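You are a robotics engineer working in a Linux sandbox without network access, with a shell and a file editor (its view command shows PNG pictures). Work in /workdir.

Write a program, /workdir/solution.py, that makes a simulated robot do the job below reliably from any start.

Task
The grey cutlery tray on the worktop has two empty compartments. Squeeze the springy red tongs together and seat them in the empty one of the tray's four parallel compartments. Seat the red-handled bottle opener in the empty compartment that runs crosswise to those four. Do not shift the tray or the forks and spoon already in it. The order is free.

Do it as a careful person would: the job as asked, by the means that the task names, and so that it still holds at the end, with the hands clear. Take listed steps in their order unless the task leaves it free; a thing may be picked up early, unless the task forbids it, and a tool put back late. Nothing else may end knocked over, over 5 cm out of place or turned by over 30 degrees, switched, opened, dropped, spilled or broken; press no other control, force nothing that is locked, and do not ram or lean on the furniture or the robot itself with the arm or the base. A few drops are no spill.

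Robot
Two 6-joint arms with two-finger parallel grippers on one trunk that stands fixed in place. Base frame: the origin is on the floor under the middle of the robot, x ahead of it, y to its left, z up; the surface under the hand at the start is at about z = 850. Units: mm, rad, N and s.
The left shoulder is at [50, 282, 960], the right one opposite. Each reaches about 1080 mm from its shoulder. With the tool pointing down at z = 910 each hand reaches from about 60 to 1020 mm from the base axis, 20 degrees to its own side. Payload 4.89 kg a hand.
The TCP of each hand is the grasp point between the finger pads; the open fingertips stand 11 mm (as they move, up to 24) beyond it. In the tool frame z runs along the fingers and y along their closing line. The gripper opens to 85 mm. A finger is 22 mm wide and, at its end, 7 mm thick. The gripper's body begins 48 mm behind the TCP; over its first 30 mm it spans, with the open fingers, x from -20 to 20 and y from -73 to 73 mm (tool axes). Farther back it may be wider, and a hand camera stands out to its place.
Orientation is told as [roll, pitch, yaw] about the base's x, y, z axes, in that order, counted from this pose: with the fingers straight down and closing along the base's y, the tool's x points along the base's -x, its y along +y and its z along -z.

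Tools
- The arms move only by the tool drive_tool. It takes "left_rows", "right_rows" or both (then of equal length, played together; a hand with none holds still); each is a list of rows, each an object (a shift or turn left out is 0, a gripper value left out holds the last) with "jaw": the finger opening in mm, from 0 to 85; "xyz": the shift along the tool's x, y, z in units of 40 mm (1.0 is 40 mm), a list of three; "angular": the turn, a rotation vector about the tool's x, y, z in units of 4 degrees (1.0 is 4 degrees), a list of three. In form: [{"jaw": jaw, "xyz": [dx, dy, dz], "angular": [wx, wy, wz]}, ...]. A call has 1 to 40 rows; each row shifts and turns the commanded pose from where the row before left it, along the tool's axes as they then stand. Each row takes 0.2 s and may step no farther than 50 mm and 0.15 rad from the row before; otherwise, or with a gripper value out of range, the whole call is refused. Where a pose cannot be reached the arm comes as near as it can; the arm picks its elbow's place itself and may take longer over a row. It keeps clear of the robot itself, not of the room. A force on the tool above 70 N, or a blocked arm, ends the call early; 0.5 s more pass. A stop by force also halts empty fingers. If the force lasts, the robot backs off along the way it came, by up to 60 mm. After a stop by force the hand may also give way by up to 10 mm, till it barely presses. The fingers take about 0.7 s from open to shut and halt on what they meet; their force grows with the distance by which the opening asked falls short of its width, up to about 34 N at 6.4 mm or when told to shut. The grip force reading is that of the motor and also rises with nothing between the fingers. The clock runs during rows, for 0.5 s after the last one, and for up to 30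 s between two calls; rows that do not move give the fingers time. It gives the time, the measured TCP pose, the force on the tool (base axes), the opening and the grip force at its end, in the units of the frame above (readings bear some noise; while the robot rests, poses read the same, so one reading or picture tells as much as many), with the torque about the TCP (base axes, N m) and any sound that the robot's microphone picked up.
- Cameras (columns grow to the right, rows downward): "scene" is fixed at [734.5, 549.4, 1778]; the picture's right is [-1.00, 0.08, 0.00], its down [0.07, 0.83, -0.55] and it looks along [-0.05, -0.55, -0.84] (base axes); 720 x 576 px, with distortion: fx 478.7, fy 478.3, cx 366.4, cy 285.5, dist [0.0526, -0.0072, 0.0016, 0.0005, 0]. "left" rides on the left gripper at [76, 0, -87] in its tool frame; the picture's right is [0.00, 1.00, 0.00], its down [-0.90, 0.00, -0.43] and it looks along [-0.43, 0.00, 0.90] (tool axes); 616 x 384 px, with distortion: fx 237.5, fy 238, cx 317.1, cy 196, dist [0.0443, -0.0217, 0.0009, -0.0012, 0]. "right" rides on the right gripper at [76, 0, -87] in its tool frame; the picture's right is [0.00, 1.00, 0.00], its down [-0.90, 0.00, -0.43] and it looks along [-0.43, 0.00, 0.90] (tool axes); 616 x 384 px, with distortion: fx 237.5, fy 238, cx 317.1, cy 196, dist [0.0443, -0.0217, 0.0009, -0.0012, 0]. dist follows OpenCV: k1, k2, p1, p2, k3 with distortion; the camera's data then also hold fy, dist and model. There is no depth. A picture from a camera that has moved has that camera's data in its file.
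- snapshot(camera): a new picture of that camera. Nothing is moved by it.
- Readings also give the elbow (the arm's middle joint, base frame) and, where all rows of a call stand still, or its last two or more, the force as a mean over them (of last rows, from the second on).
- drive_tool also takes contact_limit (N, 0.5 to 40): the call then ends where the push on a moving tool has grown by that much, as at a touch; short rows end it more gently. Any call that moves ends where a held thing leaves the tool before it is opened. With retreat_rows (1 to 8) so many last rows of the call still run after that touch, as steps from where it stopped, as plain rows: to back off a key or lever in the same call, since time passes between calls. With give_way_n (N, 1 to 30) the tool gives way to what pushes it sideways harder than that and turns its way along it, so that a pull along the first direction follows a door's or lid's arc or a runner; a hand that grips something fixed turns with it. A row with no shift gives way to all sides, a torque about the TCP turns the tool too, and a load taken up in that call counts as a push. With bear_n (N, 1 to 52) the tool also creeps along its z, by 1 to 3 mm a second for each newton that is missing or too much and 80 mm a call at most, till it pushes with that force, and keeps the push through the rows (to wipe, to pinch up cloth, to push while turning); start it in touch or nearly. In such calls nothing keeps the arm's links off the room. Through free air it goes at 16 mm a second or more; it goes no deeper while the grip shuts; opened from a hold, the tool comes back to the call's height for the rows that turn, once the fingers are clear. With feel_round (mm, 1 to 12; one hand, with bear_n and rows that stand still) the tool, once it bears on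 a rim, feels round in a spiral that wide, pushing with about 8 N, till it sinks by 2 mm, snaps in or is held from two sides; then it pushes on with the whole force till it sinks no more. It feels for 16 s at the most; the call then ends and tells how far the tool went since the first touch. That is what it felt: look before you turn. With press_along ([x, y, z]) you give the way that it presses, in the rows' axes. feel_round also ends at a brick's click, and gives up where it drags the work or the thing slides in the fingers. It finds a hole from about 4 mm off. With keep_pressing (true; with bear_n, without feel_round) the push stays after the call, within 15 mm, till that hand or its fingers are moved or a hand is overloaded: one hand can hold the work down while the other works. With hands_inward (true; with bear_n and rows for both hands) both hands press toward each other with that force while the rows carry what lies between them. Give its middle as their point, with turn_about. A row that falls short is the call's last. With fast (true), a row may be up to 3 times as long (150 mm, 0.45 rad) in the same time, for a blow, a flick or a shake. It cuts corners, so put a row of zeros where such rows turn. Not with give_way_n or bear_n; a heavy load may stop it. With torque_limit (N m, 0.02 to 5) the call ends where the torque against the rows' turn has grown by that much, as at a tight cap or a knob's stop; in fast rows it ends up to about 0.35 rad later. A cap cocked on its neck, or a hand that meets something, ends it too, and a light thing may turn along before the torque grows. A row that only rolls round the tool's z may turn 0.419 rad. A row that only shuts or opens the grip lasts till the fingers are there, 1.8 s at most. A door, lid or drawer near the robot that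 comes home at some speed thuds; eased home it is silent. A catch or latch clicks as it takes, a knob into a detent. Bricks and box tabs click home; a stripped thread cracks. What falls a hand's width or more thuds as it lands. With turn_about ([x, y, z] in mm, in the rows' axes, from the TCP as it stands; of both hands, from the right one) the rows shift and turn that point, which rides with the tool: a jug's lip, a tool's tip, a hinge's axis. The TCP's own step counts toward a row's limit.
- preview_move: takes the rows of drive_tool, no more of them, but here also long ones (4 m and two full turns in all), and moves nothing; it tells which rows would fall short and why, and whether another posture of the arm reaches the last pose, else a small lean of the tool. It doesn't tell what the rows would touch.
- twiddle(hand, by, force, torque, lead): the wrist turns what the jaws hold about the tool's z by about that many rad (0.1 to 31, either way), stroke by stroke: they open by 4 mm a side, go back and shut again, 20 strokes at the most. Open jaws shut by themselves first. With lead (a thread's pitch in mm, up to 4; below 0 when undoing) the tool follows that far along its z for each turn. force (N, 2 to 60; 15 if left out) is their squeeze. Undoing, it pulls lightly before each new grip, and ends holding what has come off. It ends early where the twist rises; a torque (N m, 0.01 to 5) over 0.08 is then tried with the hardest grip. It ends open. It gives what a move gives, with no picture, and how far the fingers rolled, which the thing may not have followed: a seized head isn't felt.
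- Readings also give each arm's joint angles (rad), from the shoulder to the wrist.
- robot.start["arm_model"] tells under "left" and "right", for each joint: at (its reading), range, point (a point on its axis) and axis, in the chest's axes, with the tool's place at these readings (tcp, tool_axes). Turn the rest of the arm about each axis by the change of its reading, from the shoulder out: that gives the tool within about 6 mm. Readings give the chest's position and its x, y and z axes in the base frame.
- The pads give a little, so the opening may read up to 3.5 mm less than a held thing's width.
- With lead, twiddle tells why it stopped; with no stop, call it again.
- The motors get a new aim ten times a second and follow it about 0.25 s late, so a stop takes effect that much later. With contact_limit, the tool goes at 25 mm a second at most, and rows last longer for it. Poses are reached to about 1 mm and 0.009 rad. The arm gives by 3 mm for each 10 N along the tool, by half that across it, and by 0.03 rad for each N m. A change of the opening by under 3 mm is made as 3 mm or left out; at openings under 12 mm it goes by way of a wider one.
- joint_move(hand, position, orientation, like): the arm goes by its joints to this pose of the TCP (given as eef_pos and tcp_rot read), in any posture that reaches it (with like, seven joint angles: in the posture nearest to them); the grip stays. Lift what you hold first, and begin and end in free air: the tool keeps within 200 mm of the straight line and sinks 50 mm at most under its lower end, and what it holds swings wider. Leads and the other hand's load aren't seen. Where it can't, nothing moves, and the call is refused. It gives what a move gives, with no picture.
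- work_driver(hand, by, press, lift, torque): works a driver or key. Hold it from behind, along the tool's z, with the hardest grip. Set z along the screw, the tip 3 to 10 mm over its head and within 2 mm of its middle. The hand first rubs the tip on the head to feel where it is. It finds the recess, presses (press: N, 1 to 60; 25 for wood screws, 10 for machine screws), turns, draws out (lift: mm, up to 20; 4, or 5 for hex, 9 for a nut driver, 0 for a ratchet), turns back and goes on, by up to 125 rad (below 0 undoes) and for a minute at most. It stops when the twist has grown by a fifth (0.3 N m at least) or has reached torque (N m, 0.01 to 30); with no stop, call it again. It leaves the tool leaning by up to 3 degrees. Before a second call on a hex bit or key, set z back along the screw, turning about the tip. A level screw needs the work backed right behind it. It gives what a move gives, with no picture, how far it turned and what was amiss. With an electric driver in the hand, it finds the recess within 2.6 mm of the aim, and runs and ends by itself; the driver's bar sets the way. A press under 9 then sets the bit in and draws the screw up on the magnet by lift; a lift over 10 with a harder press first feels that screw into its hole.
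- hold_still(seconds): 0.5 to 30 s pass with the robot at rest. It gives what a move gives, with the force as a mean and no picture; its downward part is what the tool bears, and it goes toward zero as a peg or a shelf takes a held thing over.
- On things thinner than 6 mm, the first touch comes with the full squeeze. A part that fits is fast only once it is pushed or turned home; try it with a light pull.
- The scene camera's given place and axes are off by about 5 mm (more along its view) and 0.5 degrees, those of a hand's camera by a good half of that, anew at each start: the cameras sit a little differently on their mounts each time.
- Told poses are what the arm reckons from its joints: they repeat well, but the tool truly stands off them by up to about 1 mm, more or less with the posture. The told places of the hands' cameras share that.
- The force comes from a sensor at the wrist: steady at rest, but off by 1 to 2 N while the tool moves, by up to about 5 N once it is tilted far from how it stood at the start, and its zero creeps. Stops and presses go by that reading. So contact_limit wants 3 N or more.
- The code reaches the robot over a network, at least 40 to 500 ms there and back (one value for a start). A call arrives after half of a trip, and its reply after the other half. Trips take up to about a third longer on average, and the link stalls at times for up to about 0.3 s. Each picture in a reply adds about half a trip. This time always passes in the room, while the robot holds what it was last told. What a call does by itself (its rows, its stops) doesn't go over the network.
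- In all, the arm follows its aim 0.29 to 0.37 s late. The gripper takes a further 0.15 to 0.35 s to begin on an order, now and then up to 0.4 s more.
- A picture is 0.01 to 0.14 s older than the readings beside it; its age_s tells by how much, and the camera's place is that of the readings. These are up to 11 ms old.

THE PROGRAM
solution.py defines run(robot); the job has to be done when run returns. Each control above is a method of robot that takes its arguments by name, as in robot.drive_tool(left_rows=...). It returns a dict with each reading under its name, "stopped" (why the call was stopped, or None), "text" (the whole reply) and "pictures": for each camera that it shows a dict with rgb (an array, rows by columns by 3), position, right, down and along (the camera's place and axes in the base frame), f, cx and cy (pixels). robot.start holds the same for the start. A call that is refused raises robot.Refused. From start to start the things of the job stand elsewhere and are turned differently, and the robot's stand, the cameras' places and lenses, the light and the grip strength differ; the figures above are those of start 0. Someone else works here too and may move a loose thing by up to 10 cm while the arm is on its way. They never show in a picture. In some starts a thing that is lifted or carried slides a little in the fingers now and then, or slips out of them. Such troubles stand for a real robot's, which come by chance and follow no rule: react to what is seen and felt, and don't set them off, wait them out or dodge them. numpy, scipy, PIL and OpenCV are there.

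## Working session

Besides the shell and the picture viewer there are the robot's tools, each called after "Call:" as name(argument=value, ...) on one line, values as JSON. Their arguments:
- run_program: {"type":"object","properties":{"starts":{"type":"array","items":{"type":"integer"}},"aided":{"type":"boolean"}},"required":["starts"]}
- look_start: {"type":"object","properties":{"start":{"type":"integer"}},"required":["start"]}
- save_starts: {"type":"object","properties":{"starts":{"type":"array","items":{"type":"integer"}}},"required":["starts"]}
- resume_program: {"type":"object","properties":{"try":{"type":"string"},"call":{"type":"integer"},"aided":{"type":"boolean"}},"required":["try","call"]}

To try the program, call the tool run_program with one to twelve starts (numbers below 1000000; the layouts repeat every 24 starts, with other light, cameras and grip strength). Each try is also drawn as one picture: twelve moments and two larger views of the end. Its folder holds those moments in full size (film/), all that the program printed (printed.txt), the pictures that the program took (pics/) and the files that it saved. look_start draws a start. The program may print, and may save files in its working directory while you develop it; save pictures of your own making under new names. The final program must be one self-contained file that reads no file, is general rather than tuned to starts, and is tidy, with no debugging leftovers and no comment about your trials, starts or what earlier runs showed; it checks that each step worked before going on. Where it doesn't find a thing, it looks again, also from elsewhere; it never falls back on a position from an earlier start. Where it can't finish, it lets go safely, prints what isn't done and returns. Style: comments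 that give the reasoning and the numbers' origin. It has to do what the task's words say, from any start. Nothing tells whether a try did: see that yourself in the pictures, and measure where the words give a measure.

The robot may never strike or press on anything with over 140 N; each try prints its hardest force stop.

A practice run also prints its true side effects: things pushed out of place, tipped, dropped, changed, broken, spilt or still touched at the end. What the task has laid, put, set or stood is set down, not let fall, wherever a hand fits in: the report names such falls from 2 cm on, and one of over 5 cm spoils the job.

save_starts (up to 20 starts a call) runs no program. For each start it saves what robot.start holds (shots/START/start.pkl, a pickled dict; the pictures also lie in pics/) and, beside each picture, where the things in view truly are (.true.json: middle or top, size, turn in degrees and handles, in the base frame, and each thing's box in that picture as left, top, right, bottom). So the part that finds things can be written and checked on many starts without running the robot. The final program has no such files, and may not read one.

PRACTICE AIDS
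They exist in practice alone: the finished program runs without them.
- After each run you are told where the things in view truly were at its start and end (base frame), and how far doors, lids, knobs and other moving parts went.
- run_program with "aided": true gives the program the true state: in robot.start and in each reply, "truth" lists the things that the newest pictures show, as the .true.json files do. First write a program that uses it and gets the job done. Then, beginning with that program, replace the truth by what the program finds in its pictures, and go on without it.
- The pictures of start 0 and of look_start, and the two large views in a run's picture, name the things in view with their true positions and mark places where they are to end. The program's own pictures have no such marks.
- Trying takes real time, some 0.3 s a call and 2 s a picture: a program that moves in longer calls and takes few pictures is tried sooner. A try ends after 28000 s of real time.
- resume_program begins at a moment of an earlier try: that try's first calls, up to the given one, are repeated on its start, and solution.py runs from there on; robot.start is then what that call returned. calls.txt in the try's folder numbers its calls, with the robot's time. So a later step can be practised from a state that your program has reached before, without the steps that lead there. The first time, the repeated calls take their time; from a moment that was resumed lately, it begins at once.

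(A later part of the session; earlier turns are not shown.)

```bash
cd /workdir/dev; cat p1_head.py p2_view.py p3_tray.py
```

```text
"""Seat the tongs and the bottle opener in the cutlery tray.

Units are mm, rad and N; places are in the base frame unless said otherwise.
"""
from contextlib import suppress
from dataclasses import dataclass, replace

import cv2
import numpy as np
from scipy.ndimage import gaussian_filter1d, map_coordinates, uniform_filter1d
from scipy.optimize import least_squares
from scipy.spatial import KDTree
from scipy.spatial.transform import Rotation

TABLE = 850.0                      # worktop height, from the robot's description
UP = np.array([0.0, 0.0, 1.0])

# The tray's measures, in its own frame: origin in the middle, y along the four
# parallel compartments and toward the crosswise one.
TRAY_HALF = (138.6, 173.7)         # outline of the rim
RIM, DIVIDER_TOP, FLOOR = TABLE + 50, TABLE + 46.2, TABLE + 4
LANE_PITCH = 68.0                  # dividers stand at x = -68, 0 and 68
CROSS_DIVIDER = 105.0
LANE_ENDS = (-170.0, 104.0)        # inner length of a parallel compartment: 274
CROSS_MIDDLE, CROSS_HALF_LENGTH = 138.0, 135.0


class Trouble(Exception):
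    """A step did not work; the message says what was seen or felt."""


class NotFound(Trouble):
    """Something was looked for everywhere, in vain."""


def heading(angle):
    """Level unit vector at this angle from the base's x."""
    return np.array([np.cos(angle), np.sin(angle), 0.0])


def wrap(angle):
    return (angle + np.pi) % (2 * np.pi) - np.pi


def turn(axis, angle):
    return Rotation.from_euler(axis, angle).as_matrix()


def box(xs, ys, zs):
    return np.array([(x, y, z) for x in xs for y in ys for z in zs], float)


@dataclass(frozen=True)
class Pose:
    """A frame: its origin and its axes (as columns). Spread is the tongs' opening."""
    at: np.ndarray
    axes: np.ndarray
    spread: float = 0.0

    def outer(self, points):
        return np.asarray(points, float) @ self.axes.T + self.at

    def inner(self, points):
        return (np.asarray(points, float) - self.at) @ self.axes

    def carry(self, pose):
        """A pose given in this frame, told in the base frame."""
        return Pose(self.outer(pose.at), self.axes @ pose.axes, pose.spread)

    def relate(self, pose):
        """A pose given in the base frame, told in this frame."""
        return Pose(self.inner(pose.at), self.axes.T @ pose.axes, pose.spread)

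    def moved(self, shift=(0, 0, 0), spin=(0, 0, 0), spread=0.0):
        """Shifted and turned along its own axes."""
        return Pose(self.outer(shift), self.axes @ Rotation.from_rotvec(spin).as_matrix(),
                    self.spread + spread)

    def raised(self, by):
        return replace(self, at=self.at + by * UP)

    @property
    def yaw(self):
        return np.arctan2(self.axes[1, 0], self.axes[0, 0])


def level(x, y, z, yaw, spread=0.0):
    return Pose(np.array([x, y, z], float), turn("z", yaw), spread)


# ---------------------------------------------------------------- pictures

def fingertip_reach(opening):
    """How far the fingertips stand beyond the TCP: 11 open, 24 shut, on a 57 mm link."""
    return np.sqrt(57.0 ** 2 - (opening / 2 - 5) ** 2) - 32.5


def gripper_solids(opening):
    """Convex lumps, in the tool frame, that cover the gripper as its camera sees it."""
    inner, tip = opening / 2, fingertip_reach(opening)
    solids = [box((-38, 38), (-38, 38), (-80, -69))]
    for side in (-1, 1):
        pad = box((-11, 11), (inner, inner + 12), (tip - 38, tip))
        knuckle = box((-14, 14), (inner, inner + 32), (tip - 56, tip - 35))
        link = np.vstack([box((-20, 20), (inner + 1, inner + 14), (tip - 50, tip - 39)),
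                          box((-20, 20), (7, 20), (-80,))])
        crank = np.vstack([box((-14, 14), (inner + 14, inner + 32), (tip - 50,)),
                           box((-14, 14), (30, 73), (-85,))])
        solids += [solid * (1, side, 1) for solid in (pad, knuckle, link, crank)]
    return solids


class View:
    """One picture with its camera. Mount is that camera's (shared) correction."""

    def __init__(self, picture, mount=None, tool=None, opening=0.0):
        self.origin = np.array(picture["position"], float)
        self.axes = np.array([picture[k] for k in ("right", "down", "along")], float)
        self.focal = np.array([picture["f"], picture.get("fy", picture["f"])])
        self.centre = np.array([picture["cx"], picture["cy"]])
        self.dist = np.array(picture.get("dist", np.zeros(5)), float)
        self.mount = np.zeros(6) if mount is None else mount
        rgb = cv2.GaussianBlur(picture["rgb"].astype(np.float32), (0, 0), 0.6)
        self.luma, self.white = rgb.mean(axis=2), rgb.min(axis=2)
        light = np.log(self.luma + 10)
        self.detail = light - cv2.GaussianBlur(light, (0, 0), 3)
        self.clear = np.ones(self.luma.shape, np.float32)
        if tool is not None:
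            self._mask_gripper(tool, opening)
        self._measure_red(rgb)

    def _mask_gripper(self, tool, opening):
        for solid in gripper_solids(opening):
            local = (tool.outer(solid) - self.eye()) @ self.axes.T
            pixels = local[:, :2] / np.maximum(local[:, 2:], 5) * self.focal + self.centre
            cv2.fillConvexPoly(self.clear, cv2.convexHull(pixels.astype(np.int32)), 0)
        # 7 px more cover the mount's 3 mm of play at the fingers' distance.
        self.clear = cv2.erode(self.clear, np.ones((15, 15), np.uint8))

    def _measure_red(self, rgb):
        # Worktop and tray are near grey, so the pale pixels tell the colour cast.
        top = rgb.max(axis=2)
        pale = (self.white > 0.65 * top) & (self.white > 60) & (top < 250)
        if pale.sum() > 500:
            rgb = rgb / np.median(rgb[pale] / self.luma[pale][:, None], axis=0)
        r, g, b = np.moveaxis(rgb, 2, 0)
        # Wood, teapot and labels are brown or orange (green well over blue). The
        # measure is linear, so that blur leaves its edges where they are.
        self.redness = np.maximum(r - g - 1.5 * np.maximum(g - b, 0), 0).astype(np.float32)
        self.red = np.clip((self.redness / (r + 20) - 0.15) / 0.2, 0, 1).astype(np.float32)

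    def eye(self, mount=None):
        mount = self.mount if mount is None else mount
        return self.origin + mount[:3] @ self.axes

    def project(self, points, mount=None):
        mount = self.mount if mount is None else mount
        axes = Rotation.from_rotvec(mount[3:]).as_matrix() @ self.axes
        local = (np.asarray(points, float) - self.eye(mount)) @ axes.T
        depth = np.maximum(local[..., 2], 1e-3)
        x, y = np.clip(local[..., 0] / depth, -9, 9), np.clip(local[..., 1] / depth, -9, 9)
        k1, k2, p1, p2 = self.dist[:4]
        r2 = np.minimum(x * x + y * y, 2.6)    # the lens model holds to the corners only
        gain = 1 + k1 * r2 + k2 * r2 * r2
        bent = np.stack([x * gain + 2 * p1 * x * y + p2 * (r2 + 2 * x * x),
                         y * gain + p1 * (r2 + 2 * y * y) + 2 * p2 * x * y], axis=-1)
        return bent * self.focal + self.centre

    @staticmethod
    def sample(image, pixels):
        """Values at these pixels; 0 outside the picture."""
        return map_coordinates(image, [pixels[..., 1], pixels[..., 0]], order=1)

    def sees(self, pixels):
        return self.sample(self.clear, pixels) > 0.99

    def from_above(self, image, frame, xs, ys):
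        """The image laid on the frame's x-y plane, indexed [x, y]."""
        grid = np.stack(np.meshgrid(xs, ys, [0.0], indexing="ij"), axis=-1)[:, :, 0]
        return cv2.remap(image, self.project(frame.outer(grid)).astype(np.float32), None,
                         cv2.INTER_LINEAR)


def profiles(view, image, pixels, normals, span):
    """The image across a line, every half pixel, averaged 1 px to both sides along it."""
    steps = np.arange(-span, span + 0.25, 0.5)
    across = pixels[:, None] + steps[:, None] * normals[:, None]
    along = (normals[:, ::-1] * (1, -1))[:, None]
    values = np.mean([view.sample(image, across + k * along) for k in (-1, 0, 1)], axis=0)
    return steps, values, view.sees(across)


def best_peaks(steps, response, seen, span):
    """Offset and height of each row's peak, the nearer ones being preferred."""
    inner = response[:, 1:-1]
    usable = (inner >= response[:, :-2]) & (inner > response[:, 2:]) & (np.abs(steps[1:-1]) <= span)
    usable &= uniform_filter1d(seen.astype(float), 7, axis=1)[:, 1:-1] > 0.99
    k = (inner * usable / (1 + (steps[1:-1] / span) ** 2)).argmax(axis=1)
    rows = np.arange(len(k))
    before, peak, after = (response[rows, k + i] for i in range(3))
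    between = 0.25 * (after - before) / np.maximum(2 * peak - before - after, 1e-6)
    return steps[k + 1] + np.clip(between, -0.25, 0.25), peak * usable[rows, k]


# ---------------------------------------------------------------- the tray

def tray_lines():
    """(from, to, is_rim): the dividers' bright tops, and the rim's outline clockwise."""
    (w, h), top = TRAY_HALF, DIVIDER_TOP
    lines = [((k * LANE_PITCH, -160, top), (k * LANE_PITCH, 95, top), False) for k in (-1, 0, 1)]
    lines.append(((-125, CROSS_DIVIDER, top), (125, CROSS_DIVIDER, top), False))
    for s in (-1, 1):                          # stopping short of the round corners
        lines.append(((s * w, s * 158, RIM), (s * w, -s * 158, RIM), True))
        lines.append(((-s * 123, s * h, RIM), (s * 123, s * h, RIM), True))
    return [(np.array(a), np.array(b), is_rim) for a, b, is_rim in lines]


def tray_walls():
    """Points along the tops of the dividers and of the rim, which is 9 wide."""
    def dots(half):
        return np.linspace(-half, half, 120)

    walls = [box(np.arange(-1, 2) * LANE_PITCH, np.linspace(*LANE_ENDS, 100), (DIVIDER_TOP,)),
             box(dots(TRAY_HALF[0]), (CROSS_DIVIDER,), (DIVIDER_TOP,))]
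    for w, h in np.add(TRAY_HALF, [[-3], [6]]):
        walls += [box((-w, w), dots(h), (RIM,)), box(dots(w), (-h, h), (RIM,))]
    return np.vstack(walls)


def search_tray(views):
    """Rough tray poses, best first: its lines are slid over the views laid flat."""
    cell, middle = 3.0, np.array([650.0, 0.0, RIM - 2])
    span = np.arange(-540, 541, cell)          # all that both arms reach
    size = len(span)
    flat = []
    for view in views:
        light = np.log(view.luma + 10)
        ridge = cv2.morphologyEx(light, cv2.MORPH_TOPHAT, np.ones((5, 5), np.uint8))
        flat.append([view.from_above(cv2.blur(image, (2, 2), anchor=(0, 0)), level(*middle, 0), span, span)
                     for image in (light, ridge, view.clear)])
    found = []
    for degrees in range(0, 180, 2):
        spin = cv2.getRotationMatrix2D(((size - 1) / 2,) * 2, -degrees, 1.0)
        step, line = np.zeros((2, 2, size, size), np.float32), np.zeros((2, size, size), np.float32)
        for images in flat:
            light, ridge, clear = (cv2.warpAffine(i, spin, (size, size)) for i in images)
            clear = cv2.erode(clear, np.ones((5, 5), np.uint8)) > 0.99
            for axis in (0, 1):
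                rise = (np.roll(light, -1, axis) - np.roll(light, 1, axis)) * clear
                thin = (ridge - np.maximum(np.roll(ridge, 2, axis), np.roll(ridge, -2, axis))) * clear
                # Capped, so that one hard edge can't stand in for all the lines.
                step[axis, 0] = np.maximum(step[axis, 0], np.clip(-rise / 0.25, 0, 1))
                step[axis, 1] = np.maximum(step[axis, 1], np.clip(rise / 0.25, 0, 1))
                line[axis] = np.maximum(line[axis], np.clip(thin / 0.08, 0, 1))
        for flip in (1, -1):
            score = 0
            for a, b, is_rim in tray_lines():
                axis = int(a[1] == b[1])
                centre = flip * (a + b)[:2] / 2
                image = step[axis, int(centre[axis] > 0)] if is_rim else line[axis]
                mean = uniform_filter1d(image, int(np.linalg.norm(b - a) / cell), axis=1 - axis)
                score = score + np.roll(mean, tuple(-np.round(centre / cell).astype(int)), (0, 1))
            i, j = np.unravel_index(score.argmax(), score.shape)
            yaw = np.radians(degrees)
            x, y, _ = level(*middle, yaw).outer([span[i], span[j], 0])
            found.append((score[i, j], level(x, y, 0, yaw + (flip < 0) * np.pi)))
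    poses = []
    for _, pose in sorted(found, key=lambda item: -item[0]):
        if all(abs(wrap(pose.yaw - other.yaw)) > 0.1 for other in poses):
            poses.append(pose)
    return poses


def match_tray(view, tray, span):
    """Points of the tray's lines, the pixels where they show, the lines' normals,
    and how many points were looked for."""
    matches, sought = [], 0
    for a, b, is_rim in tray_lines():
        outward = np.cross(UP, b - a)
        if is_rim and (tray.inner(view.eye()) - a) @ outward > 0:
            continue                           # from outside, the wall shows below the rim
        points = np.linspace(a, b, 32)
        pixels = view.project(tray.outer(points))
        normals = np.gradient(pixels, axis=0)[:, ::-1] * (1, -1)
        normals /= np.linalg.norm(normals, axis=1, keepdims=True) + 1e-9
        aside = view.project(tray.outer(points + outward / 100)) - pixels
        normals *= np.sign((normals * aside).sum(axis=1, keepdims=True))
        steps, light, seen = profiles(view, view.luma, pixels, normals, span + 4)
        if is_rim:
            response = 2 * gaussian_filter1d(light, 1.5, axis=1, order=1)
        else:
            # A 2.5 mm top looks wider from near by; the filter's width goes with it.
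            width = np.clip(1.2 * view.focal[0] / (view.eye()[2] - a[2]), 1.0, 3.0) * 2
            response = -width ** 2 * gaussian_filter1d(light, width, axis=1, order=2)
        offset, height = best_peaks(steps, response, seen, span)
        visible = view.sees(pixels)
        good = visible & (height > (0.03 if is_rim else 0.012) * light.mean(axis=1))
        sought += visible.sum()
        matches.append(np.hstack([points, pixels + offset[:, None] * normals, normals])[good])
    matches = np.vstack(matches)
    return matches[:, :3], matches[:, 3:5], matches[:, 5:], sought


def fit_tray(views, tray, calibrate=False):
    """The tray's pose from its lines, and the share of them that fit within 1 px.

    With calibrate, the views are of one camera, and its mount is corrected too:
    seen from several sides, the tray agrees with itself only for the true mount.
    """
    mount = views[0].mount.copy() if calibrate else None
    play = np.repeat([2.0, 0.004], 3)          # how far off a hand camera is said to be
    for span in (9, 5, 3, 2):
        matches = [match_tray(view, tray, span) for view in views]
        if sum(len(points) for points, *_ in matches) < 30:
            return tray, 0.0

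        def misses(x):
            pose = tray.moved((x[0], x[1], 0), (0, 0, x[2] / 200))
            trial = x[3:] * play if calibrate else None
            return np.concatenate([((view.project(pose.outer(points), trial) - pixels) * normals).sum(axis=1)
                                   for view, (points, pixels, normals, _) in zip(views, matches)])

        # Neighbouring points err alike, so all count as fewer than they are.
        first = np.r_[0, 0, 0, mount / play] if calibrate else np.zeros(3)
        x = least_squares(lambda x: np.r_[misses(x), x[:3] / 30, x[3:] * 0.7], first,
                          loss="soft_l1", f_scale=0.5).x
        share = (np.abs(misses(x)) < 1).sum() / max(sum(m[3] for m in matches), 100)
        tray = tray.moved((x[0], x[1], 0), (0, 0, x[2] / 200))
        if calibrate:
            mount = views[0].mount[:] = x[3:] * play
    return tray, share


def find_tray(views):
    """The best fitting of the likeliest rough poses, and its share."""
    return max((fit_tray(views, pose) for pose in search_tray(views)[:3]), key=lambda fit: fit[1])


def lane_middle(index):
    return (index - 1.5) * LANE_PITCH


def lane_clutter(views, tray):
    """Contrast along each parallel compartment's floor; steel glints, bare plastic doesn't."""
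    clutter = np.full(4, np.nan)
    for index in range(4):
        floor = tray.moved((lane_middle(index), np.mean(LANE_ENDS), FLOOR + 8))
        xs, ys = np.arange(-16.0, 17), np.arange(-100.0, 101)
        for view in views:
            light = np.log(view.from_above(view.luma, floor, xs, ys) + 10)
            seen = view.from_above(view.clear, floor, xs, ys).min(axis=0) > 0.99
            eye = floor.inner(view.eye())
            # The 34 mm of wall must leave the floor's middle in sight.
            if seen.mean() > 0.6 and abs(eye[0]) * 34 / eye[2] < 25:
                along = np.abs(light - np.median(light[:, seen], axis=1, keepdims=True))
                detail = np.abs(along - cv2.blur(along, (15, 1)))[:, seen]
                clutter[index] = np.fmax(clutter[index], np.percentile(detail, 95))
    return clutter


def front_edge(views, tray):
    """The x at which the pale worktop begins, seen to both sides of the tray."""
    xs, ys = np.arange(-450.0, 1, 5), np.r_[-450.0:-230:5, 230:450:5]
    votes = 0
    for view in views:
        white, clear = (view.from_above(image, level(*tray.at[:2], TABLE, 0), xs, ys)
                        for image in (view.white, view.clear))
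        votes += np.where(white > 0.75 * np.percentile(white, 85), 1, -1) * (clear > 0.99)
    return tray.at[0] + xs[np.cumsum(votes.sum(axis=1)).argmin()]
```

```bash
cd /workdir/dev; cat p4_shapes.py p4b_relief.py p5_arm.py
```

```text
# ---------------------------------------------------------------- the two red things

def rings(stations):
    """Points of a body of revolution about x, from (x, radius) pairs."""
    angles = np.linspace(0, 2 * np.pi, 12, endpoint=False)
    return np.array([(x, r * np.cos(a), r * np.sin(a)) for x, r in stations for a in angles])


class Tongs:
    """Frame: origin on the hinge at half height, x toward the tips, z along the hinge.
    Spread is how far each arm is turned from where the spring holds it.
    The measures are the tongs' own, taken from close pictures."""
    name = "tongs"
    rest_height = 15.0                         # the hinge pin is 30 long
    ends, middle = (-10.0, 262.0), 126.0
    # Where they are best held. Their balance lies farther out, but here the seated tongs
    # are 33 wide, and a compartment's walls let the fingers open to no more than 38.
    waist = 98.0
    held_spread, seated_spread = -0.131, -0.033    # tips together; tips on a compartment's walls
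    anchors = ((90, 18), (90, -18), (40, 0))   # red for sure, so a search can start there
    SLEEVE, PADDLE = (18.2, 159.5), (206.1, 260.0)     # the red stretches of an arm

    @classmethod
    def half_width(cls, x, spread=0.0):
        """From the middle to an arm's outer face; the arms are 3 thick."""
        return np.interp(x, cls.SLEEVE + cls.PADDLE, (9.9, 25.9, 30.3, 35.6)) + spread * x

    @classmethod
    def on_arms(cls, xs, spread, aside=0.0):
        ys = cls.half_width(xs, spread) - 1.5 + aside
        return np.vstack([np.c_[xs, side * ys, 0 * xs] for side in (1, -1)])

    @classmethod
    def parts(cls, spread):
        """Convex pieces that are red: two sleeves, two paddles, the cap on the hinge."""
        sleeve = [(x, 7) for x in cls.SLEEVE]
        paddle = list(zip((206.1, 222, 238, 249, 257, 260), (3, 10, 13, 12, 7, 2)))
        arm = [np.vstack([box((x,), cls.half_width(x) - np.array([0, 3]), (-h, h)) for x, h in stations])
               @ turn("z", spread).T for stations in (sleeve, paddle)]
        cap = rings([(12, 7.5), (14.5, 7.5)])[:, ::-1]
        return arm + [part * (1, -1, 1) for part in arm] + [cap]

    @classmethod
    def template(cls, spread):
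        """Points that are red, and points beside them that are not."""
        red = np.r_[np.arange(22, 158, 7), np.arange(212, 256, 5)]
        steel = np.r_[np.arange(172, 200, 4), 270, 276]
        return cls.on_arms(red, spread), np.vstack([
            cls.on_arms(red, spread, 13), cls.on_arms(red[red > 70], spread, -13), cls.on_arms(steel, spread)])


class Opener:
    """Frame: origin in its middle, x toward the steel loop, z across the loop's plane.
    The measures are the opener's own, taken from close pictures."""
    name = "bottle opener"
    rest_height = 11.5
    ends, middle = (-70.0, 70.0), 0.0
    waist = -10.0                              # on the handle, near the balance
    held_spread = seated_spread = 0.0
    anchors = ((-25, 0), (-50, 0))
    HANDLE = ((-70, 5.0), (-61, 9.8), (-38, 11.3), (19, 7.7))

    @staticmethod
    def half_width(x, spread=0.0):
        return np.where(np.asarray(x) < 25, 11.3, 21.0)    # the handle; the loop

    @classmethod
    def parts(cls, spread):
        return [rings(cls.HANDLE)]

    @staticmethod
    def template(spread):
        along = np.arange(-62, 16, 6)
        return box(along, (-5.5, 0, 5.5), (0,)), np.vstack([
            box(along, (-18, 18), (0,)), box((-84, -78, 27, 33), (-8, -4, 0, 4, 8), (0,))])


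def search_shape(view, shape, height):
    """The level pose at this height whose template best covers red, and that score."""
    cell, reach = 2.0, 300                     # every template is shorter than reach
    corner = np.array([200.0, -950.0]) - reach
    xs, ys = np.arange(0, 900 + 2 * reach, cell), np.arange(0, 1900 + 2 * reach, cell)
    frame = level(*corner, height, 0)
    # Closing fills the white glints on the red; what isn't seen counts as half red.
    red = cv2.morphologyEx(view.red, cv2.MORPH_CLOSE, np.ones((3, 3), np.uint8)) * view.clear
    red, clear = (view.from_above(image, frame, xs, ys) for image in (red, view.clear))
    border = int(reach / cell)
    seeds = np.argwhere(red[border:-border, border:-border] > 0.5) + border
    if len(seeds) < 20:
        return None, 0.0
    seeds = seeds[::len(seeds) // 600 + 1]
    thick = cv2.dilate(red, np.ones((2, 2), np.uint8)) + 0.3 * (1 - clear)
    on, off = shape.template(0.0)
    best = (0.0, None)
    for yaw in np.radians(np.arange(0, 360, 2)):
        for anchor in shape.anchors:
            def cover(image, points):
                steps = np.round((points - (*anchor, 0)) @ turn("z", yaw).T / cell).astype(int)
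                return image[seeds[:, :1] + steps[:, 0], seeds[:, 1:] + steps[:, 1]].mean(axis=1)
            score = cover(thick, on) - 1.5 * cover(red, off)
            if score.max() > best[0]:
                place = level(*(corner + cell * seeds[score.argmax()]), height, yaw)
                best = (score.max(), place.moved((-anchor[0], -anchor[1], 0)))
    return best[1], best[0]


def match_outline(view, shape, pose, span):
    """Like match_tray, for the outline of the red parts. Points are told as a part's
    two corners and a share, so that they follow the tongs' spread."""
    parts = shape.parts(pose.spread)
    shown = [view.project(pose.outer(part)).astype(np.float32) for part in parts]
    hulls = [cv2.convexHull(pixels, returnPoints=False)[:, 0] for pixels in shown]
    rows, first = [], 0
    for index, (pixels, hull) in enumerate(zip(shown, hulls)):
        others = [shown[k][hulls[k]] for k in range(len(parts)) if k != index]
        for i, j in zip(hull, np.roll(hull, -1)):
            edge = pixels[j] - pixels[i]
            length = np.linalg.norm(edge)
            count = int(min(length, 600) / 3 + 0.7)
            for share in (np.arange(count) + 0.5) / max(count, 1):
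                at = pixels[i] + share * edge
                if all(cv2.pointPolygonTest(o, (float(at[0]), float(at[1])), True) < -2 for o in others):
                    rows.append((first + i, first + j, share, *at, edge[1] / length, -edge[0] / length))
        first += len(pixels)
    rows = np.array(rows).reshape(-1, 7)
    rows = rows[view.sees(rows[:, 3:5])]
    if not len(rows):
        return rows, 0
    steps, redness, seen = profiles(view, view.redness, rows[:, 3:5], rows[:, 5:], span + 3)
    offset, height = best_peaks(steps, -2 * gaussian_filter1d(redness, 1.2, axis=1, order=1), seen, span)
    rows[:, 3:5] += offset[:, None] * rows[:, 5:]
    return rows[height > max(0.25 * np.percentile(height, 75), 2.0)], len(rows)


def fit_shape(views, shape, pose, play, spans=(12, 7, 4, 2.5)):
    """Pose fitted to the red outline, and the share of the outline that fits.

    Play tells how far the first guess may be off along and about its x, y, z and
    in spread; where it is 0, that value is known.
    """
    play = np.array(play, float)
    guess, x = pose, np.zeros(8)               # the eighth is the blur's widening, in px

    def posed(x):
        return guess.moved(x[:3] * play[:3], x[3:6] * play[3:6], x[6] * play[6])

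    for span in spans:
        matches = [match_outline(view, shape, posed(x), span) for view in views]
        if sum(len(rows) for rows, _ in matches) < 15:
            return pose, 0.0

        def misses(x):
            trial = posed(x)
            corners = trial.outer(np.vstack(shape.parts(trial.spread)))
            result = []
            for view, (rows, _) in zip(views, matches):
                a, b = corners[rows[:, 0].astype(int)], corners[rows[:, 1].astype(int)]
                a, b = view.project(a), view.project(b)
                result.append(((a + rows[:, 2:3] * (b - a) - rows[:, 3:5]) * rows[:, 5:]).sum(axis=1) + 0.4 * x[7])
            return np.concatenate(result)

        x = least_squares(lambda x: np.r_[misses(x), x], x, loss="soft_l1", f_scale=0.7, max_nfev=25).x
    return posed(x), (np.abs(misses(x)) < 1.5).sum() / max(sum(n for _, n in matches), 30)


def steel_glints(views, pose):
    """Fine contrast all over the place where the opener's loop would lie."""
    loop = pose.outer(box(np.arange(30, 70, 2), np.arange(-20, 21, 2), (0,)))
    return np.mean([np.median(np.abs(view.sample(view.detail * view.clear, view.project(loop)))) for view in views])


def sight(views, shape, expected):
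    """The thing's pose from several views, however it lies, and the share that fits."""
    guesses = [expected] if expected else []
    for view in views:
        for ground in (TABLE, RIM - 10):       # on the worktop, or sagging across the tray
            pose, score = search_shape(view, shape, ground + shape.rest_height)
            if score > 0.3:
                guesses.append(pose)
    if not guesses:
        return None, 0.0
    springy = shape is Tongs
    play = (10, 10, 20, 0.2 * springy, 0.2, 0.1, 0.02 * springy)
    pose, share = max((fit_shape(views, shape, guess, play) for guess in guesses), key=lambda fit: fit[1])
    if shape is Opener:
        # The handle looks much the same from either end; the loop tells them apart.
        reverse = pose.moved((-51, 0, 0), (0, 0, np.pi))
        if steel_glints(views, reverse) > steel_glints(views, pose):
            pose, share = fit_shape(views, shape, reverse, play)
    # Pictures tell height less well than the worktop does, if that is what it lies on.
    flat = level(*pose.at[:2], TABLE + shape.rest_height, pose.yaw)
    if np.abs(flat.inner(pose.outer(box((shape.waist, shape.middle), (0,), (0,))))[:, 2]).max() < 9:
        flat, flat_share = fit_shape(views, shape, flat, (10, 10, 0, 0, 0, 0.1, 0))
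        if flat_share > share - 0.15:
            return flat, flat_share
    return pose, share


def fit_held_tongs(view, taken, along):
    """How far tongs taken at x = along have slid and tipped, and the share that fits.

    Between flat pads they can do nothing else. Either way they stay in the middle
    columns of the picture, and only the rows where red begins and ends change.
    """
    middle = int(view.project(taken.outer((along, 0, 0)))[0])
    seen = np.cumprod(view.clear[:, middle - 14:middle + 15].min(axis=1))      # down to the fingers
    red = view.red[:, middle - 14:middle + 15].max(axis=1) * seen
    # Between two rows, this rises by the red rows less those that aren't.
    tally = np.r_[0, np.cumsum(2 * red - seen)]
    slides, tips = np.meshgrid(np.arange(-30, 15.1, 0.25), np.radians(np.arange(-15, 75, 0.5)))
    cos, sin = np.cos(tips)[..., None], np.sin(tips)[..., None]
    score = 0
    for part in Tongs.parts(taken.spread)[:2]:                                 # one arm tells all
        x, y, z = np.broadcast_arrays(part[:, 0] + slides[..., None] - along, part[:, 1], part[:, 2])
        rows = view.project(taken.outer(np.stack([along + x * cos + z * sin, y, z * cos - x * sin], axis=-1)))[..., 1]
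        first, last = (np.interp(row + 0.5, np.arange(len(tally)), tally) for row in (rows.min(-1), rows.max(-1)))
        score = score + last - first
    # Among poses that look alike, the least moved is the likeliest.
    best = np.argmax(score - 3 * np.log1p((slides / 14) ** 2) - 3 * np.log1p((tips / 0.26) ** 2))
    return slides.flat[best], tips.flat[best], score.flat[best] / max(red.sum(), 40)


# ---------------------------------------------------------------- what stands in the way

class Relief:
    """Heights around a place, from views of it taken from three sides.

    A level plane is swept up through the views; each detail of one view lies at
    the height where the others show the same. That finds rims and edges, even a
    glass's, and they are what a hand meets on its way down.
    """
    CELL = 2.0
    SPAN = np.arange(-260, 261, CELL)

    def __init__(self, views, shape, pose, tray):
        self.frame = level(*pose.outer((shape.waist, 0, 0))[:2], TABLE, 0)
        points = np.vstack([self._sweep(view, [other for other in views if other is not view]) for view in views])
        points = self.frame.outer(points[points[:, 2] > 15])       # shadows and stains lie lower
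        x, y, _ = pose.inner(points).T
        own = (np.abs(y) < shape.half_width(x) + 10) & (np.abs(x - shape.middle) < np.ptp(shape.ends) / 2 + 20)
        # The tray is known better than it is seen from here.
        over_tray = (np.abs(tray.inner(points)[:, :2]) < np.add(TRAY_HALF, 8)).all(axis=1)
        points = points[~own & ~over_tray]
        # A rim gives a row of points, a chance likeness only a few.
        neighbours = KDTree(points).query_ball_point(points, 8, return_length=True)
        self.points = np.vstack([points[neighbours >= 8], tray.outer(tray_walls())])

    def room(self, tool, opening):
        """The least gap that the gripper leaves, coming down along its fingers to this pose."""
        x, y, z = tool.inner(self.points).T
        back = fingertip_reach(opening) - z                        # from the fingertips
        # A finger is 7 thick at its end and 13 at the pad's root; the knuckles stand out
        # 20 more, and the cranks behind them 62 (shut) to 73 (open) from the middle.
        # The linkage is 40 deep, and the round base begins 69 behind the TCP.
        half_y = np.interp(back, (0, 35, 46, 98), (*(opening / 2 + np.array([7, 13, 32])), 62 + opening / 8))
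        half_x = np.interp(back, (35, 50), (11, 20))
        to_fingers = np.max([np.abs(x) - half_x, np.abs(y) - half_y, -back], axis=0)
        to_base = np.maximum(np.hypot(x, y) - 42, z + 69)
        return min(to_fingers.min(), to_base.min())

    def top(self, start, end, reach):
        """The height of the tallest thing within reach of the straight way between two places."""
        away = KDTree(np.linspace(start[:2], end[:2], 20)).query(self.points[:, :2])[0]
        return self.points[away < reach, 2].max(initial=TABLE)

    def _sweep(self, view, others):
        def flat(view, image):
            return view.from_above(image, self.frame, self.SPAN, self.SPAN)

        def mean(image):
            return cv2.blur(image, (7, 7))

        # Red is left out: one arm of the tongs is too easily taken for the other.
        clear = flat(view, view.clear * (cv2.dilate(view.red, np.ones((7, 7), np.uint8)) < 0.5))
        detail, eye = flat(view, view.detail), self.frame.inner(view.eye())
        others = [(flat(other, other.detail), flat(other, other.clear), self.frame.inner(other.eye()))
                  for other in others]
        power = mean(detail ** 2)
        heights, scores = np.arange(0, 121, 3.0), []
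        for height in heights:
            worst = np.where(mean(clear) > 0.99, 1.0, -1.0)
            for other_detail, other_clear, other_eye in others:
                # Where a ray through this plane lands on the worktop for the other eye.
                near, far = 1 - height / eye[2], 1 - height / other_eye[2]
                shift = (eye * (1 - near) - other_eye * (1 - far) + self.SPAN[0] * (near - far)) / far / self.CELL
                warp = np.array([[near / far, 0, shift[1]], [0, near / far, shift[0]]])
                seen, there = (cv2.warpAffine(image, warp, detail.shape, flags=cv2.INTER_LINEAR | cv2.WARP_INVERSE_MAP)
                               for image in (other_detail, other_clear))
                likeness = 2 * mean(detail * seen) / (power + mean(seen ** 2) + 0.02 ** 2)
                worst = np.minimum(worst, np.where(mean(there) > 0.99, likeness, -1))
            scores.append(worst)
        scores = np.array(scores)
        best = heights[scores.argmax(axis=0)]
        sure = (scores.max(axis=0) > 0.6) & (detail ** 2 > power)
        sure &= scores.max(axis=0) > np.where(np.abs(heights[:, None, None] - best) > 12, scores, -1).max(axis=0) + 0.1
        cells = np.argwhere(sure)
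        ground = np.c_[self.SPAN[cells], np.zeros(len(cells))]
        return ground + (eye - ground) * (best[sure] / eye[2])[:, None]


# ---------------------------------------------------------------- the arms

class Arm:
    """One arm with its gripper and camera."""

    # From the arm model: upper arm and forearm add up to 817, the last joint rolls
    # +-3.025. A little is kept in hand of both.
    STRETCH, ROLL = 810.0, 2.99
    STILL = {"xyz": [0.0, 0.0, 0.0]}

    def __init__(self, robot, side):
        self.robot, self.side = robot, side
        self.sign = 1 if side == "left" else -1
        self.mount = np.zeros(6)
        self._read(robot.start)
        # Rows add to the commanded pose, not to the measured one, so it is kept here.
        self.aim = self.tool
        self.jaw = None

    def _read(self, reply):
        def reading(name):
            return np.array(reply[f"{self.side}_{name}"], float)

        axes = Rotation.from_euler("xyz", reading("tcp_rot")).as_matrix() @ np.diag([-1.0, 1.0, -1.0])
        self.tool = Pose(reading("eef_pos"), axes)
        self.opening = float(reading("grip_width"))

    def posture(self, tool):
        """Shoulder-to-wrist distance, the last joint's angle, and the way the arm points.

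        The lengths are the arm model's: its foot, the wrist's 134 mm offset from the
        arm's plane, the 100 mm wrist link, and 242 mm from there to the TCP.
        """
        x, _, z = tool.axes.T
        wrist = tool.at - 242 * z - (60, 420 * self.sign, 960)
        swing = np.arcsin(min(134 / np.hypot(*wrist[:2]), 1))
        azimuth = np.arctan2(wrist[1], wrist[0]) + self.sign * swing
        link = np.cross(z, heading(azimuth + np.pi / 2))
        link /= np.linalg.norm(link)
        span = wrist - 100 * link
        roll = np.arctan2(-x @ np.cross(link, z), -x @ link)
        return np.hypot(span @ heading(azimuth), span[2]), roll, heading(azimuth)

    def nearest(self, tool):
        """This pose, drawn in and turned back as far as the arm's limits ask."""
        for _ in range(4):
            stretch, roll, outward = self.posture(tool)
            tool = Pose(tool.at - max(stretch - self.STRETCH, 0) * outward,
                        turn("z", np.clip(roll, -self.ROLL, self.ROLL) - roll) @ tool.axes)
        return tool

    def brought_to(self, tool, x, y, z):
        """This pose at another place, with the last joint rolled just as far."""
        roll = self.posture(tool)[1]
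        tool = replace(tool, at=np.array([x, y, z]))
        for _ in range(3):
            tool = replace(tool, axes=turn("z", wrap(roll - self.posture(tool)[1])) @ tool.axes)
        return tool

    def _path(self, start, goal, step):
        # The hand turns the way that doesn't lead through the last joint's stop.
        roll = self.posture(goal)[1] - self.posture(start)[1]
        twist = roll + wrap(goal.yaw - start.yaw - roll)
        lean = Rotation.from_matrix((turn("z", twist) @ start.axes).T @ goal.axes).as_rotvec()
        count = int(max(np.linalg.norm(goal.at - start.at) / step,
                        (abs(twist) + np.linalg.norm(lean)) / min(step / 100, 0.12))) + 1
        return [self.nearest(Pose(start.at + t * (goal.at - start.at),
                                  turn("z", t * twist) @ start.axes).moved(spin=t * lean))
                for t in np.arange(1, count + 1) / count]

    def _drive(self, rows, **options):
        try:
            reply = self.robot.drive_tool(**{f"{self.side}_rows": rows}, **options)
        except self.robot.Refused as refusal:
            raise Trouble(f"the {self.side} arm refused a move: {refusal}") from refusal
        self._read(reply)
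        return reply["stopped"]

    def feel(self, *goals, step, limit=None):
        """Go straight from goal to goal, step mm a row; tell why it stopped early, if it did."""
        path = [self.aim]
        for goal in goals:
            path += self._path(path[-1], self.nearest(goal), step)
        steps = [a.relate(b) for a, b in zip(path, path[1:])]
        rows = [{"xyz": (s.at / 40).tolist(),
                 "angular": (Rotation.from_matrix(s.axes).as_rotvec(degrees=True) / 4).tolist()}
                for s in steps] + [self.STILL] * 2      # time to settle for a picture
        options = {"contact_limit": limit} if limit else {}
        stopped = None
        while rows and not stopped:
            stopped, rows = self._drive(rows[:40], **options), rows[40:]
            self.aim = self.tool
        if not stopped and np.linalg.norm(self.tool.at - path[-1].at) > 6:
            stopped = "it fell short"
        if not stopped:
            self.aim = path[-1]
        return stopped

    def move(self, *goals, step=36):
        """Go through free air."""
        stopped = self.feel(*goals, step=step)
        if stopped:
            raise Trouble(f"the {self.side} arm was stopped: {stopped}")

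    def rise(self, height):
        if self.aim.at[2] < height - 1:
            self.move(self.aim.raised(height - self.aim.at[2]))

    def set_jaw(self, opening):
        if opening != self.jaw:
            self.jaw = opening
            self._drive([{"jaw": float(opening)}] + [self.STILL] * 3)

    @property
    def holding(self):
        """Told to shut, yet held apart; the squeezed tongs are 10 wide at least."""
        return self.jaw == 0 and self.opening > 5

    def view(self, picture):
        return View(picture, self.mount, self.tool, self.opening)

    def look(self):
        return self.view(self.robot.snapshot(camera=self.side)["pictures"][self.side])


def pointing_down(x, y, z, camera_side):
    """Tool pose with the fingers straight down and the camera toward that heading."""
    return level(x, y, z, camera_side).moved(spin=(np.pi, 0, 0))
```

```bash
cd /workdir/dev; cat p9_dev.py; cat r3.py; cat r5.py
```

```text
# ---- development only
import pickle
LOG, TRUTH = [], {"n": 0, "t": 0}
_run = run


class Spy:
    def __init__(s, robot):
        s.r, s.start, s.t, s.n, s.Refused = robot, robot.start, 0, 0, robot.Refused
        s.take(robot.start)

    def take(s, d):
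        for t in d.get("truth", []) or []:
            if "centre" in t:
                TRUTH[t["name"]] = t
        s.t = d.get("t", s.t)
        TRUTH["t"], TRUTH["n"] = s.t, s.n
        if "left_eef_pos" in d:
            TRUTH["d"] = {x: y for x, y in d.items() if x != "pictures"}

    def __getattr__(s, k):
        def call(**a):
            d = getattr(s.r, k)(**a)
            s.n += 1
            s.take(d)
            LOG.append(("call", s.n, k, {x: y for x, y in d.items() if x != "pictures"}))
            return d
        return call


def fmt(v):
    if isinstance(v, Pose):
        return fmt(v.at) + fmt(np.degrees(Rotation.from_matrix(v.axes).as_euler("xyz"))) + (f"s{v.spread:.3f}" if v.spread else "")
    if isinstance(v, np.ndarray):
        return "[" + " ".join(f"{x:.1f}" if abs(v).max() > .5 or not v.any() else f"{x:.3f}" for x in v) + "]"
    if isinstance(v, (tuple, list)):
        return " ".join(fmt(x) for x in v)
    return f"{v:.2f}" if isinstance(v, (float, np.floating)) else str(v)[:70]


def tr(shape):
    t = TRUTH.get(shape.name)
    return f"T{t['centre']} {t['yaw']} {t.get('tilt')}" if t else ""


def note(tag, *a, **k):
    LOG.append(("note", TRUTH["n"], tag, dict(k, truth=dict(TRUTH))))
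    open("notes.txt", "a").write(f"{TRUTH['n']} t{TRUTH['t']:.0f} {tag} {fmt(a)}\n")


def after(owner, name, show):
    old = owner[name] if isinstance(owner, dict) else getattr(owner, name)

    def new(*a, **k):
        try:
            r = old(*a, **k)
        except Trouble as e:
            if not getattr(e, "told", 0):
                note("TROUBLE", name, str(e))
                e.told = 1
            raise
        show(r, *a, **k)
        return r
    owner.__setitem__(name, new) if isinstance(owner, dict) else setattr(owner, name, new)


def P(p):
    return p and (p.at, p.axes, p.spread)


def rd(arm, k):
    return np.array(TRUTH["d"][arm.side + "_" + k])


G = globals()
after(G, "sight", lambda r, v, sh, e: note("sight", sh.name[:3], r, tr(sh), shape=sh.name, pose=P(r[0]), mount=v[0].mount.copy()))
after(G, "fit_held_tongs", lambda r, v, t, al: note("held", r[0], np.degrees(r[1]), r[2], tr(Tongs), taken=P(t), r=r))
after(G, "fit_tray", lambda r, v, t, calibrate=False: 0)
after(Job, "follow_tray", lambda r, j, v: note("tray", len(v), r, j.tray.at[:2], np.degrees(j.tray.yaw), TRUTH.get("cutlery tray", {}).get("centre")))
after(Job, "survey", lambda r, j: note("survey", j.arm.side, j.tray.at[:2], np.degrees(j.tray.yaw), j.lane, j.aisle, j.arm.mount[:3], np.degrees(j.arm.mount[3:]), tray=P(j.tray)))
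after(Job, "confirm", lambda r, j, sh, p: note("confirm", p.relate(r).at[:2], np.degrees(p.relate(r).yaw)))
after(Job, "is_seated", lambda r, j, sh, p: r and note("seated", j.tray.relate(p)))
after(Job, "plan", lambda r, j, sh, p, v, least_room: r and note("plan", r.arm.side, r.grip.along, r.grip.tool, r.grip.opening, "lift", r.lift, "room", Relief(v, sh, p, j.tray).room(p.carry(r.grip.tool), r.grip.opening), r.seat))
after(Job, "lower_into_tray", lambda r, j, sh, pl: note("lowered", "dz", j.arm.tool.at[2] - tool_for(j.tray.carry(pl.entry), r).at[2], j.tray.at[:2], np.degrees(j.tray.yaw), tray=P(j.tray)))
for _n in ("pick", "lay_down", "put_in_tray", "check_hold"):
    after(Job, _n, lambda r, *a, _n=_n, **k: _n == "lay_down" and note(_n))
after(Arm, "set_jaw", lambda r, a, o: o < 37 and note("jaw", o, a.opening, float(rd(a, "gripper_force")), rd(a, "contact_force")))
after(Arm, "feel", lambda r, a, *g, step, limit=None: r and note("stop", limit, a.tool.at, r[:40], rd(a, "contact_force")))


def run(robot):
    try:
        _run(Spy(robot))
    finally:
        pickle.dump(LOG, open("log.pkl", "wb"))

_carry, DONE = Job.carry, set()
def carry(self, shape, grip, place):
    if shape in DONE:
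        return _carry(self, shape, grip, place)
    DONE.add(shape)
    arm = self.arm
    rng = np.random.default_rng(int(abs(arm.aim.at[0] * 1000)) % 9973)
    goal = tool_for(place, grip.held)
    arm.rise(CARRY)
    y = self.tray.at[1] + arm.sign * rng.uniform(60, 200)
    arm.move(arm.brought_to(arm.aim, self.aisle, arm.aim.at[1], CARRY), arm.brought_to(goal, self.aisle, arm.aim.at[1], CARRY), arm.brought_to(goal, self.aisle, y, CARRY))
    note("DROP", arm.tool.at)
    arm.set_jaw(70)
    arm.set_jaw(0)
    raise Trouble("test drop")
Job.carry = carry

def run(robot):
    robot = Spy(robot)
    job = object.__new__(Job)
    job.arms = [Arm(robot, s) for s in ("right", "left")]
    arm = job.arm = job.arms[0]
    arm.jaw = 0
    job.tray, job.aisle, home = level(549.5, 49, 0, np.radians(87.5)), 520, level(590.1, -389.3, 865, np.radians(119))
    relief = object.__new__(Relief); relief.points = job.tray.outer(tray_walls())
    job.lane, job.surveyed, job.last_seen, job.home, job.set_down, job.failed, job.most_tip = 3, {arm}, {}, {Tongs: (home, relief)}, set(), [], 0.26
    old = arm.set_jaw
    def tell():
        t = [t for t in robot.snapshot(camera="right")["truth"] if t["name"] == "tongs"][0]
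        print(arm.tool.at, t["centre"], t["yaw"], t["tilt"])
    arm.set_jaw = lambda o: (tell(), old(o), tell())
    job.deliver(Tongs, Plan(arm, Grip(Tongs, 98.0, 0, 0.3, -0.15, True), CARRY))
```

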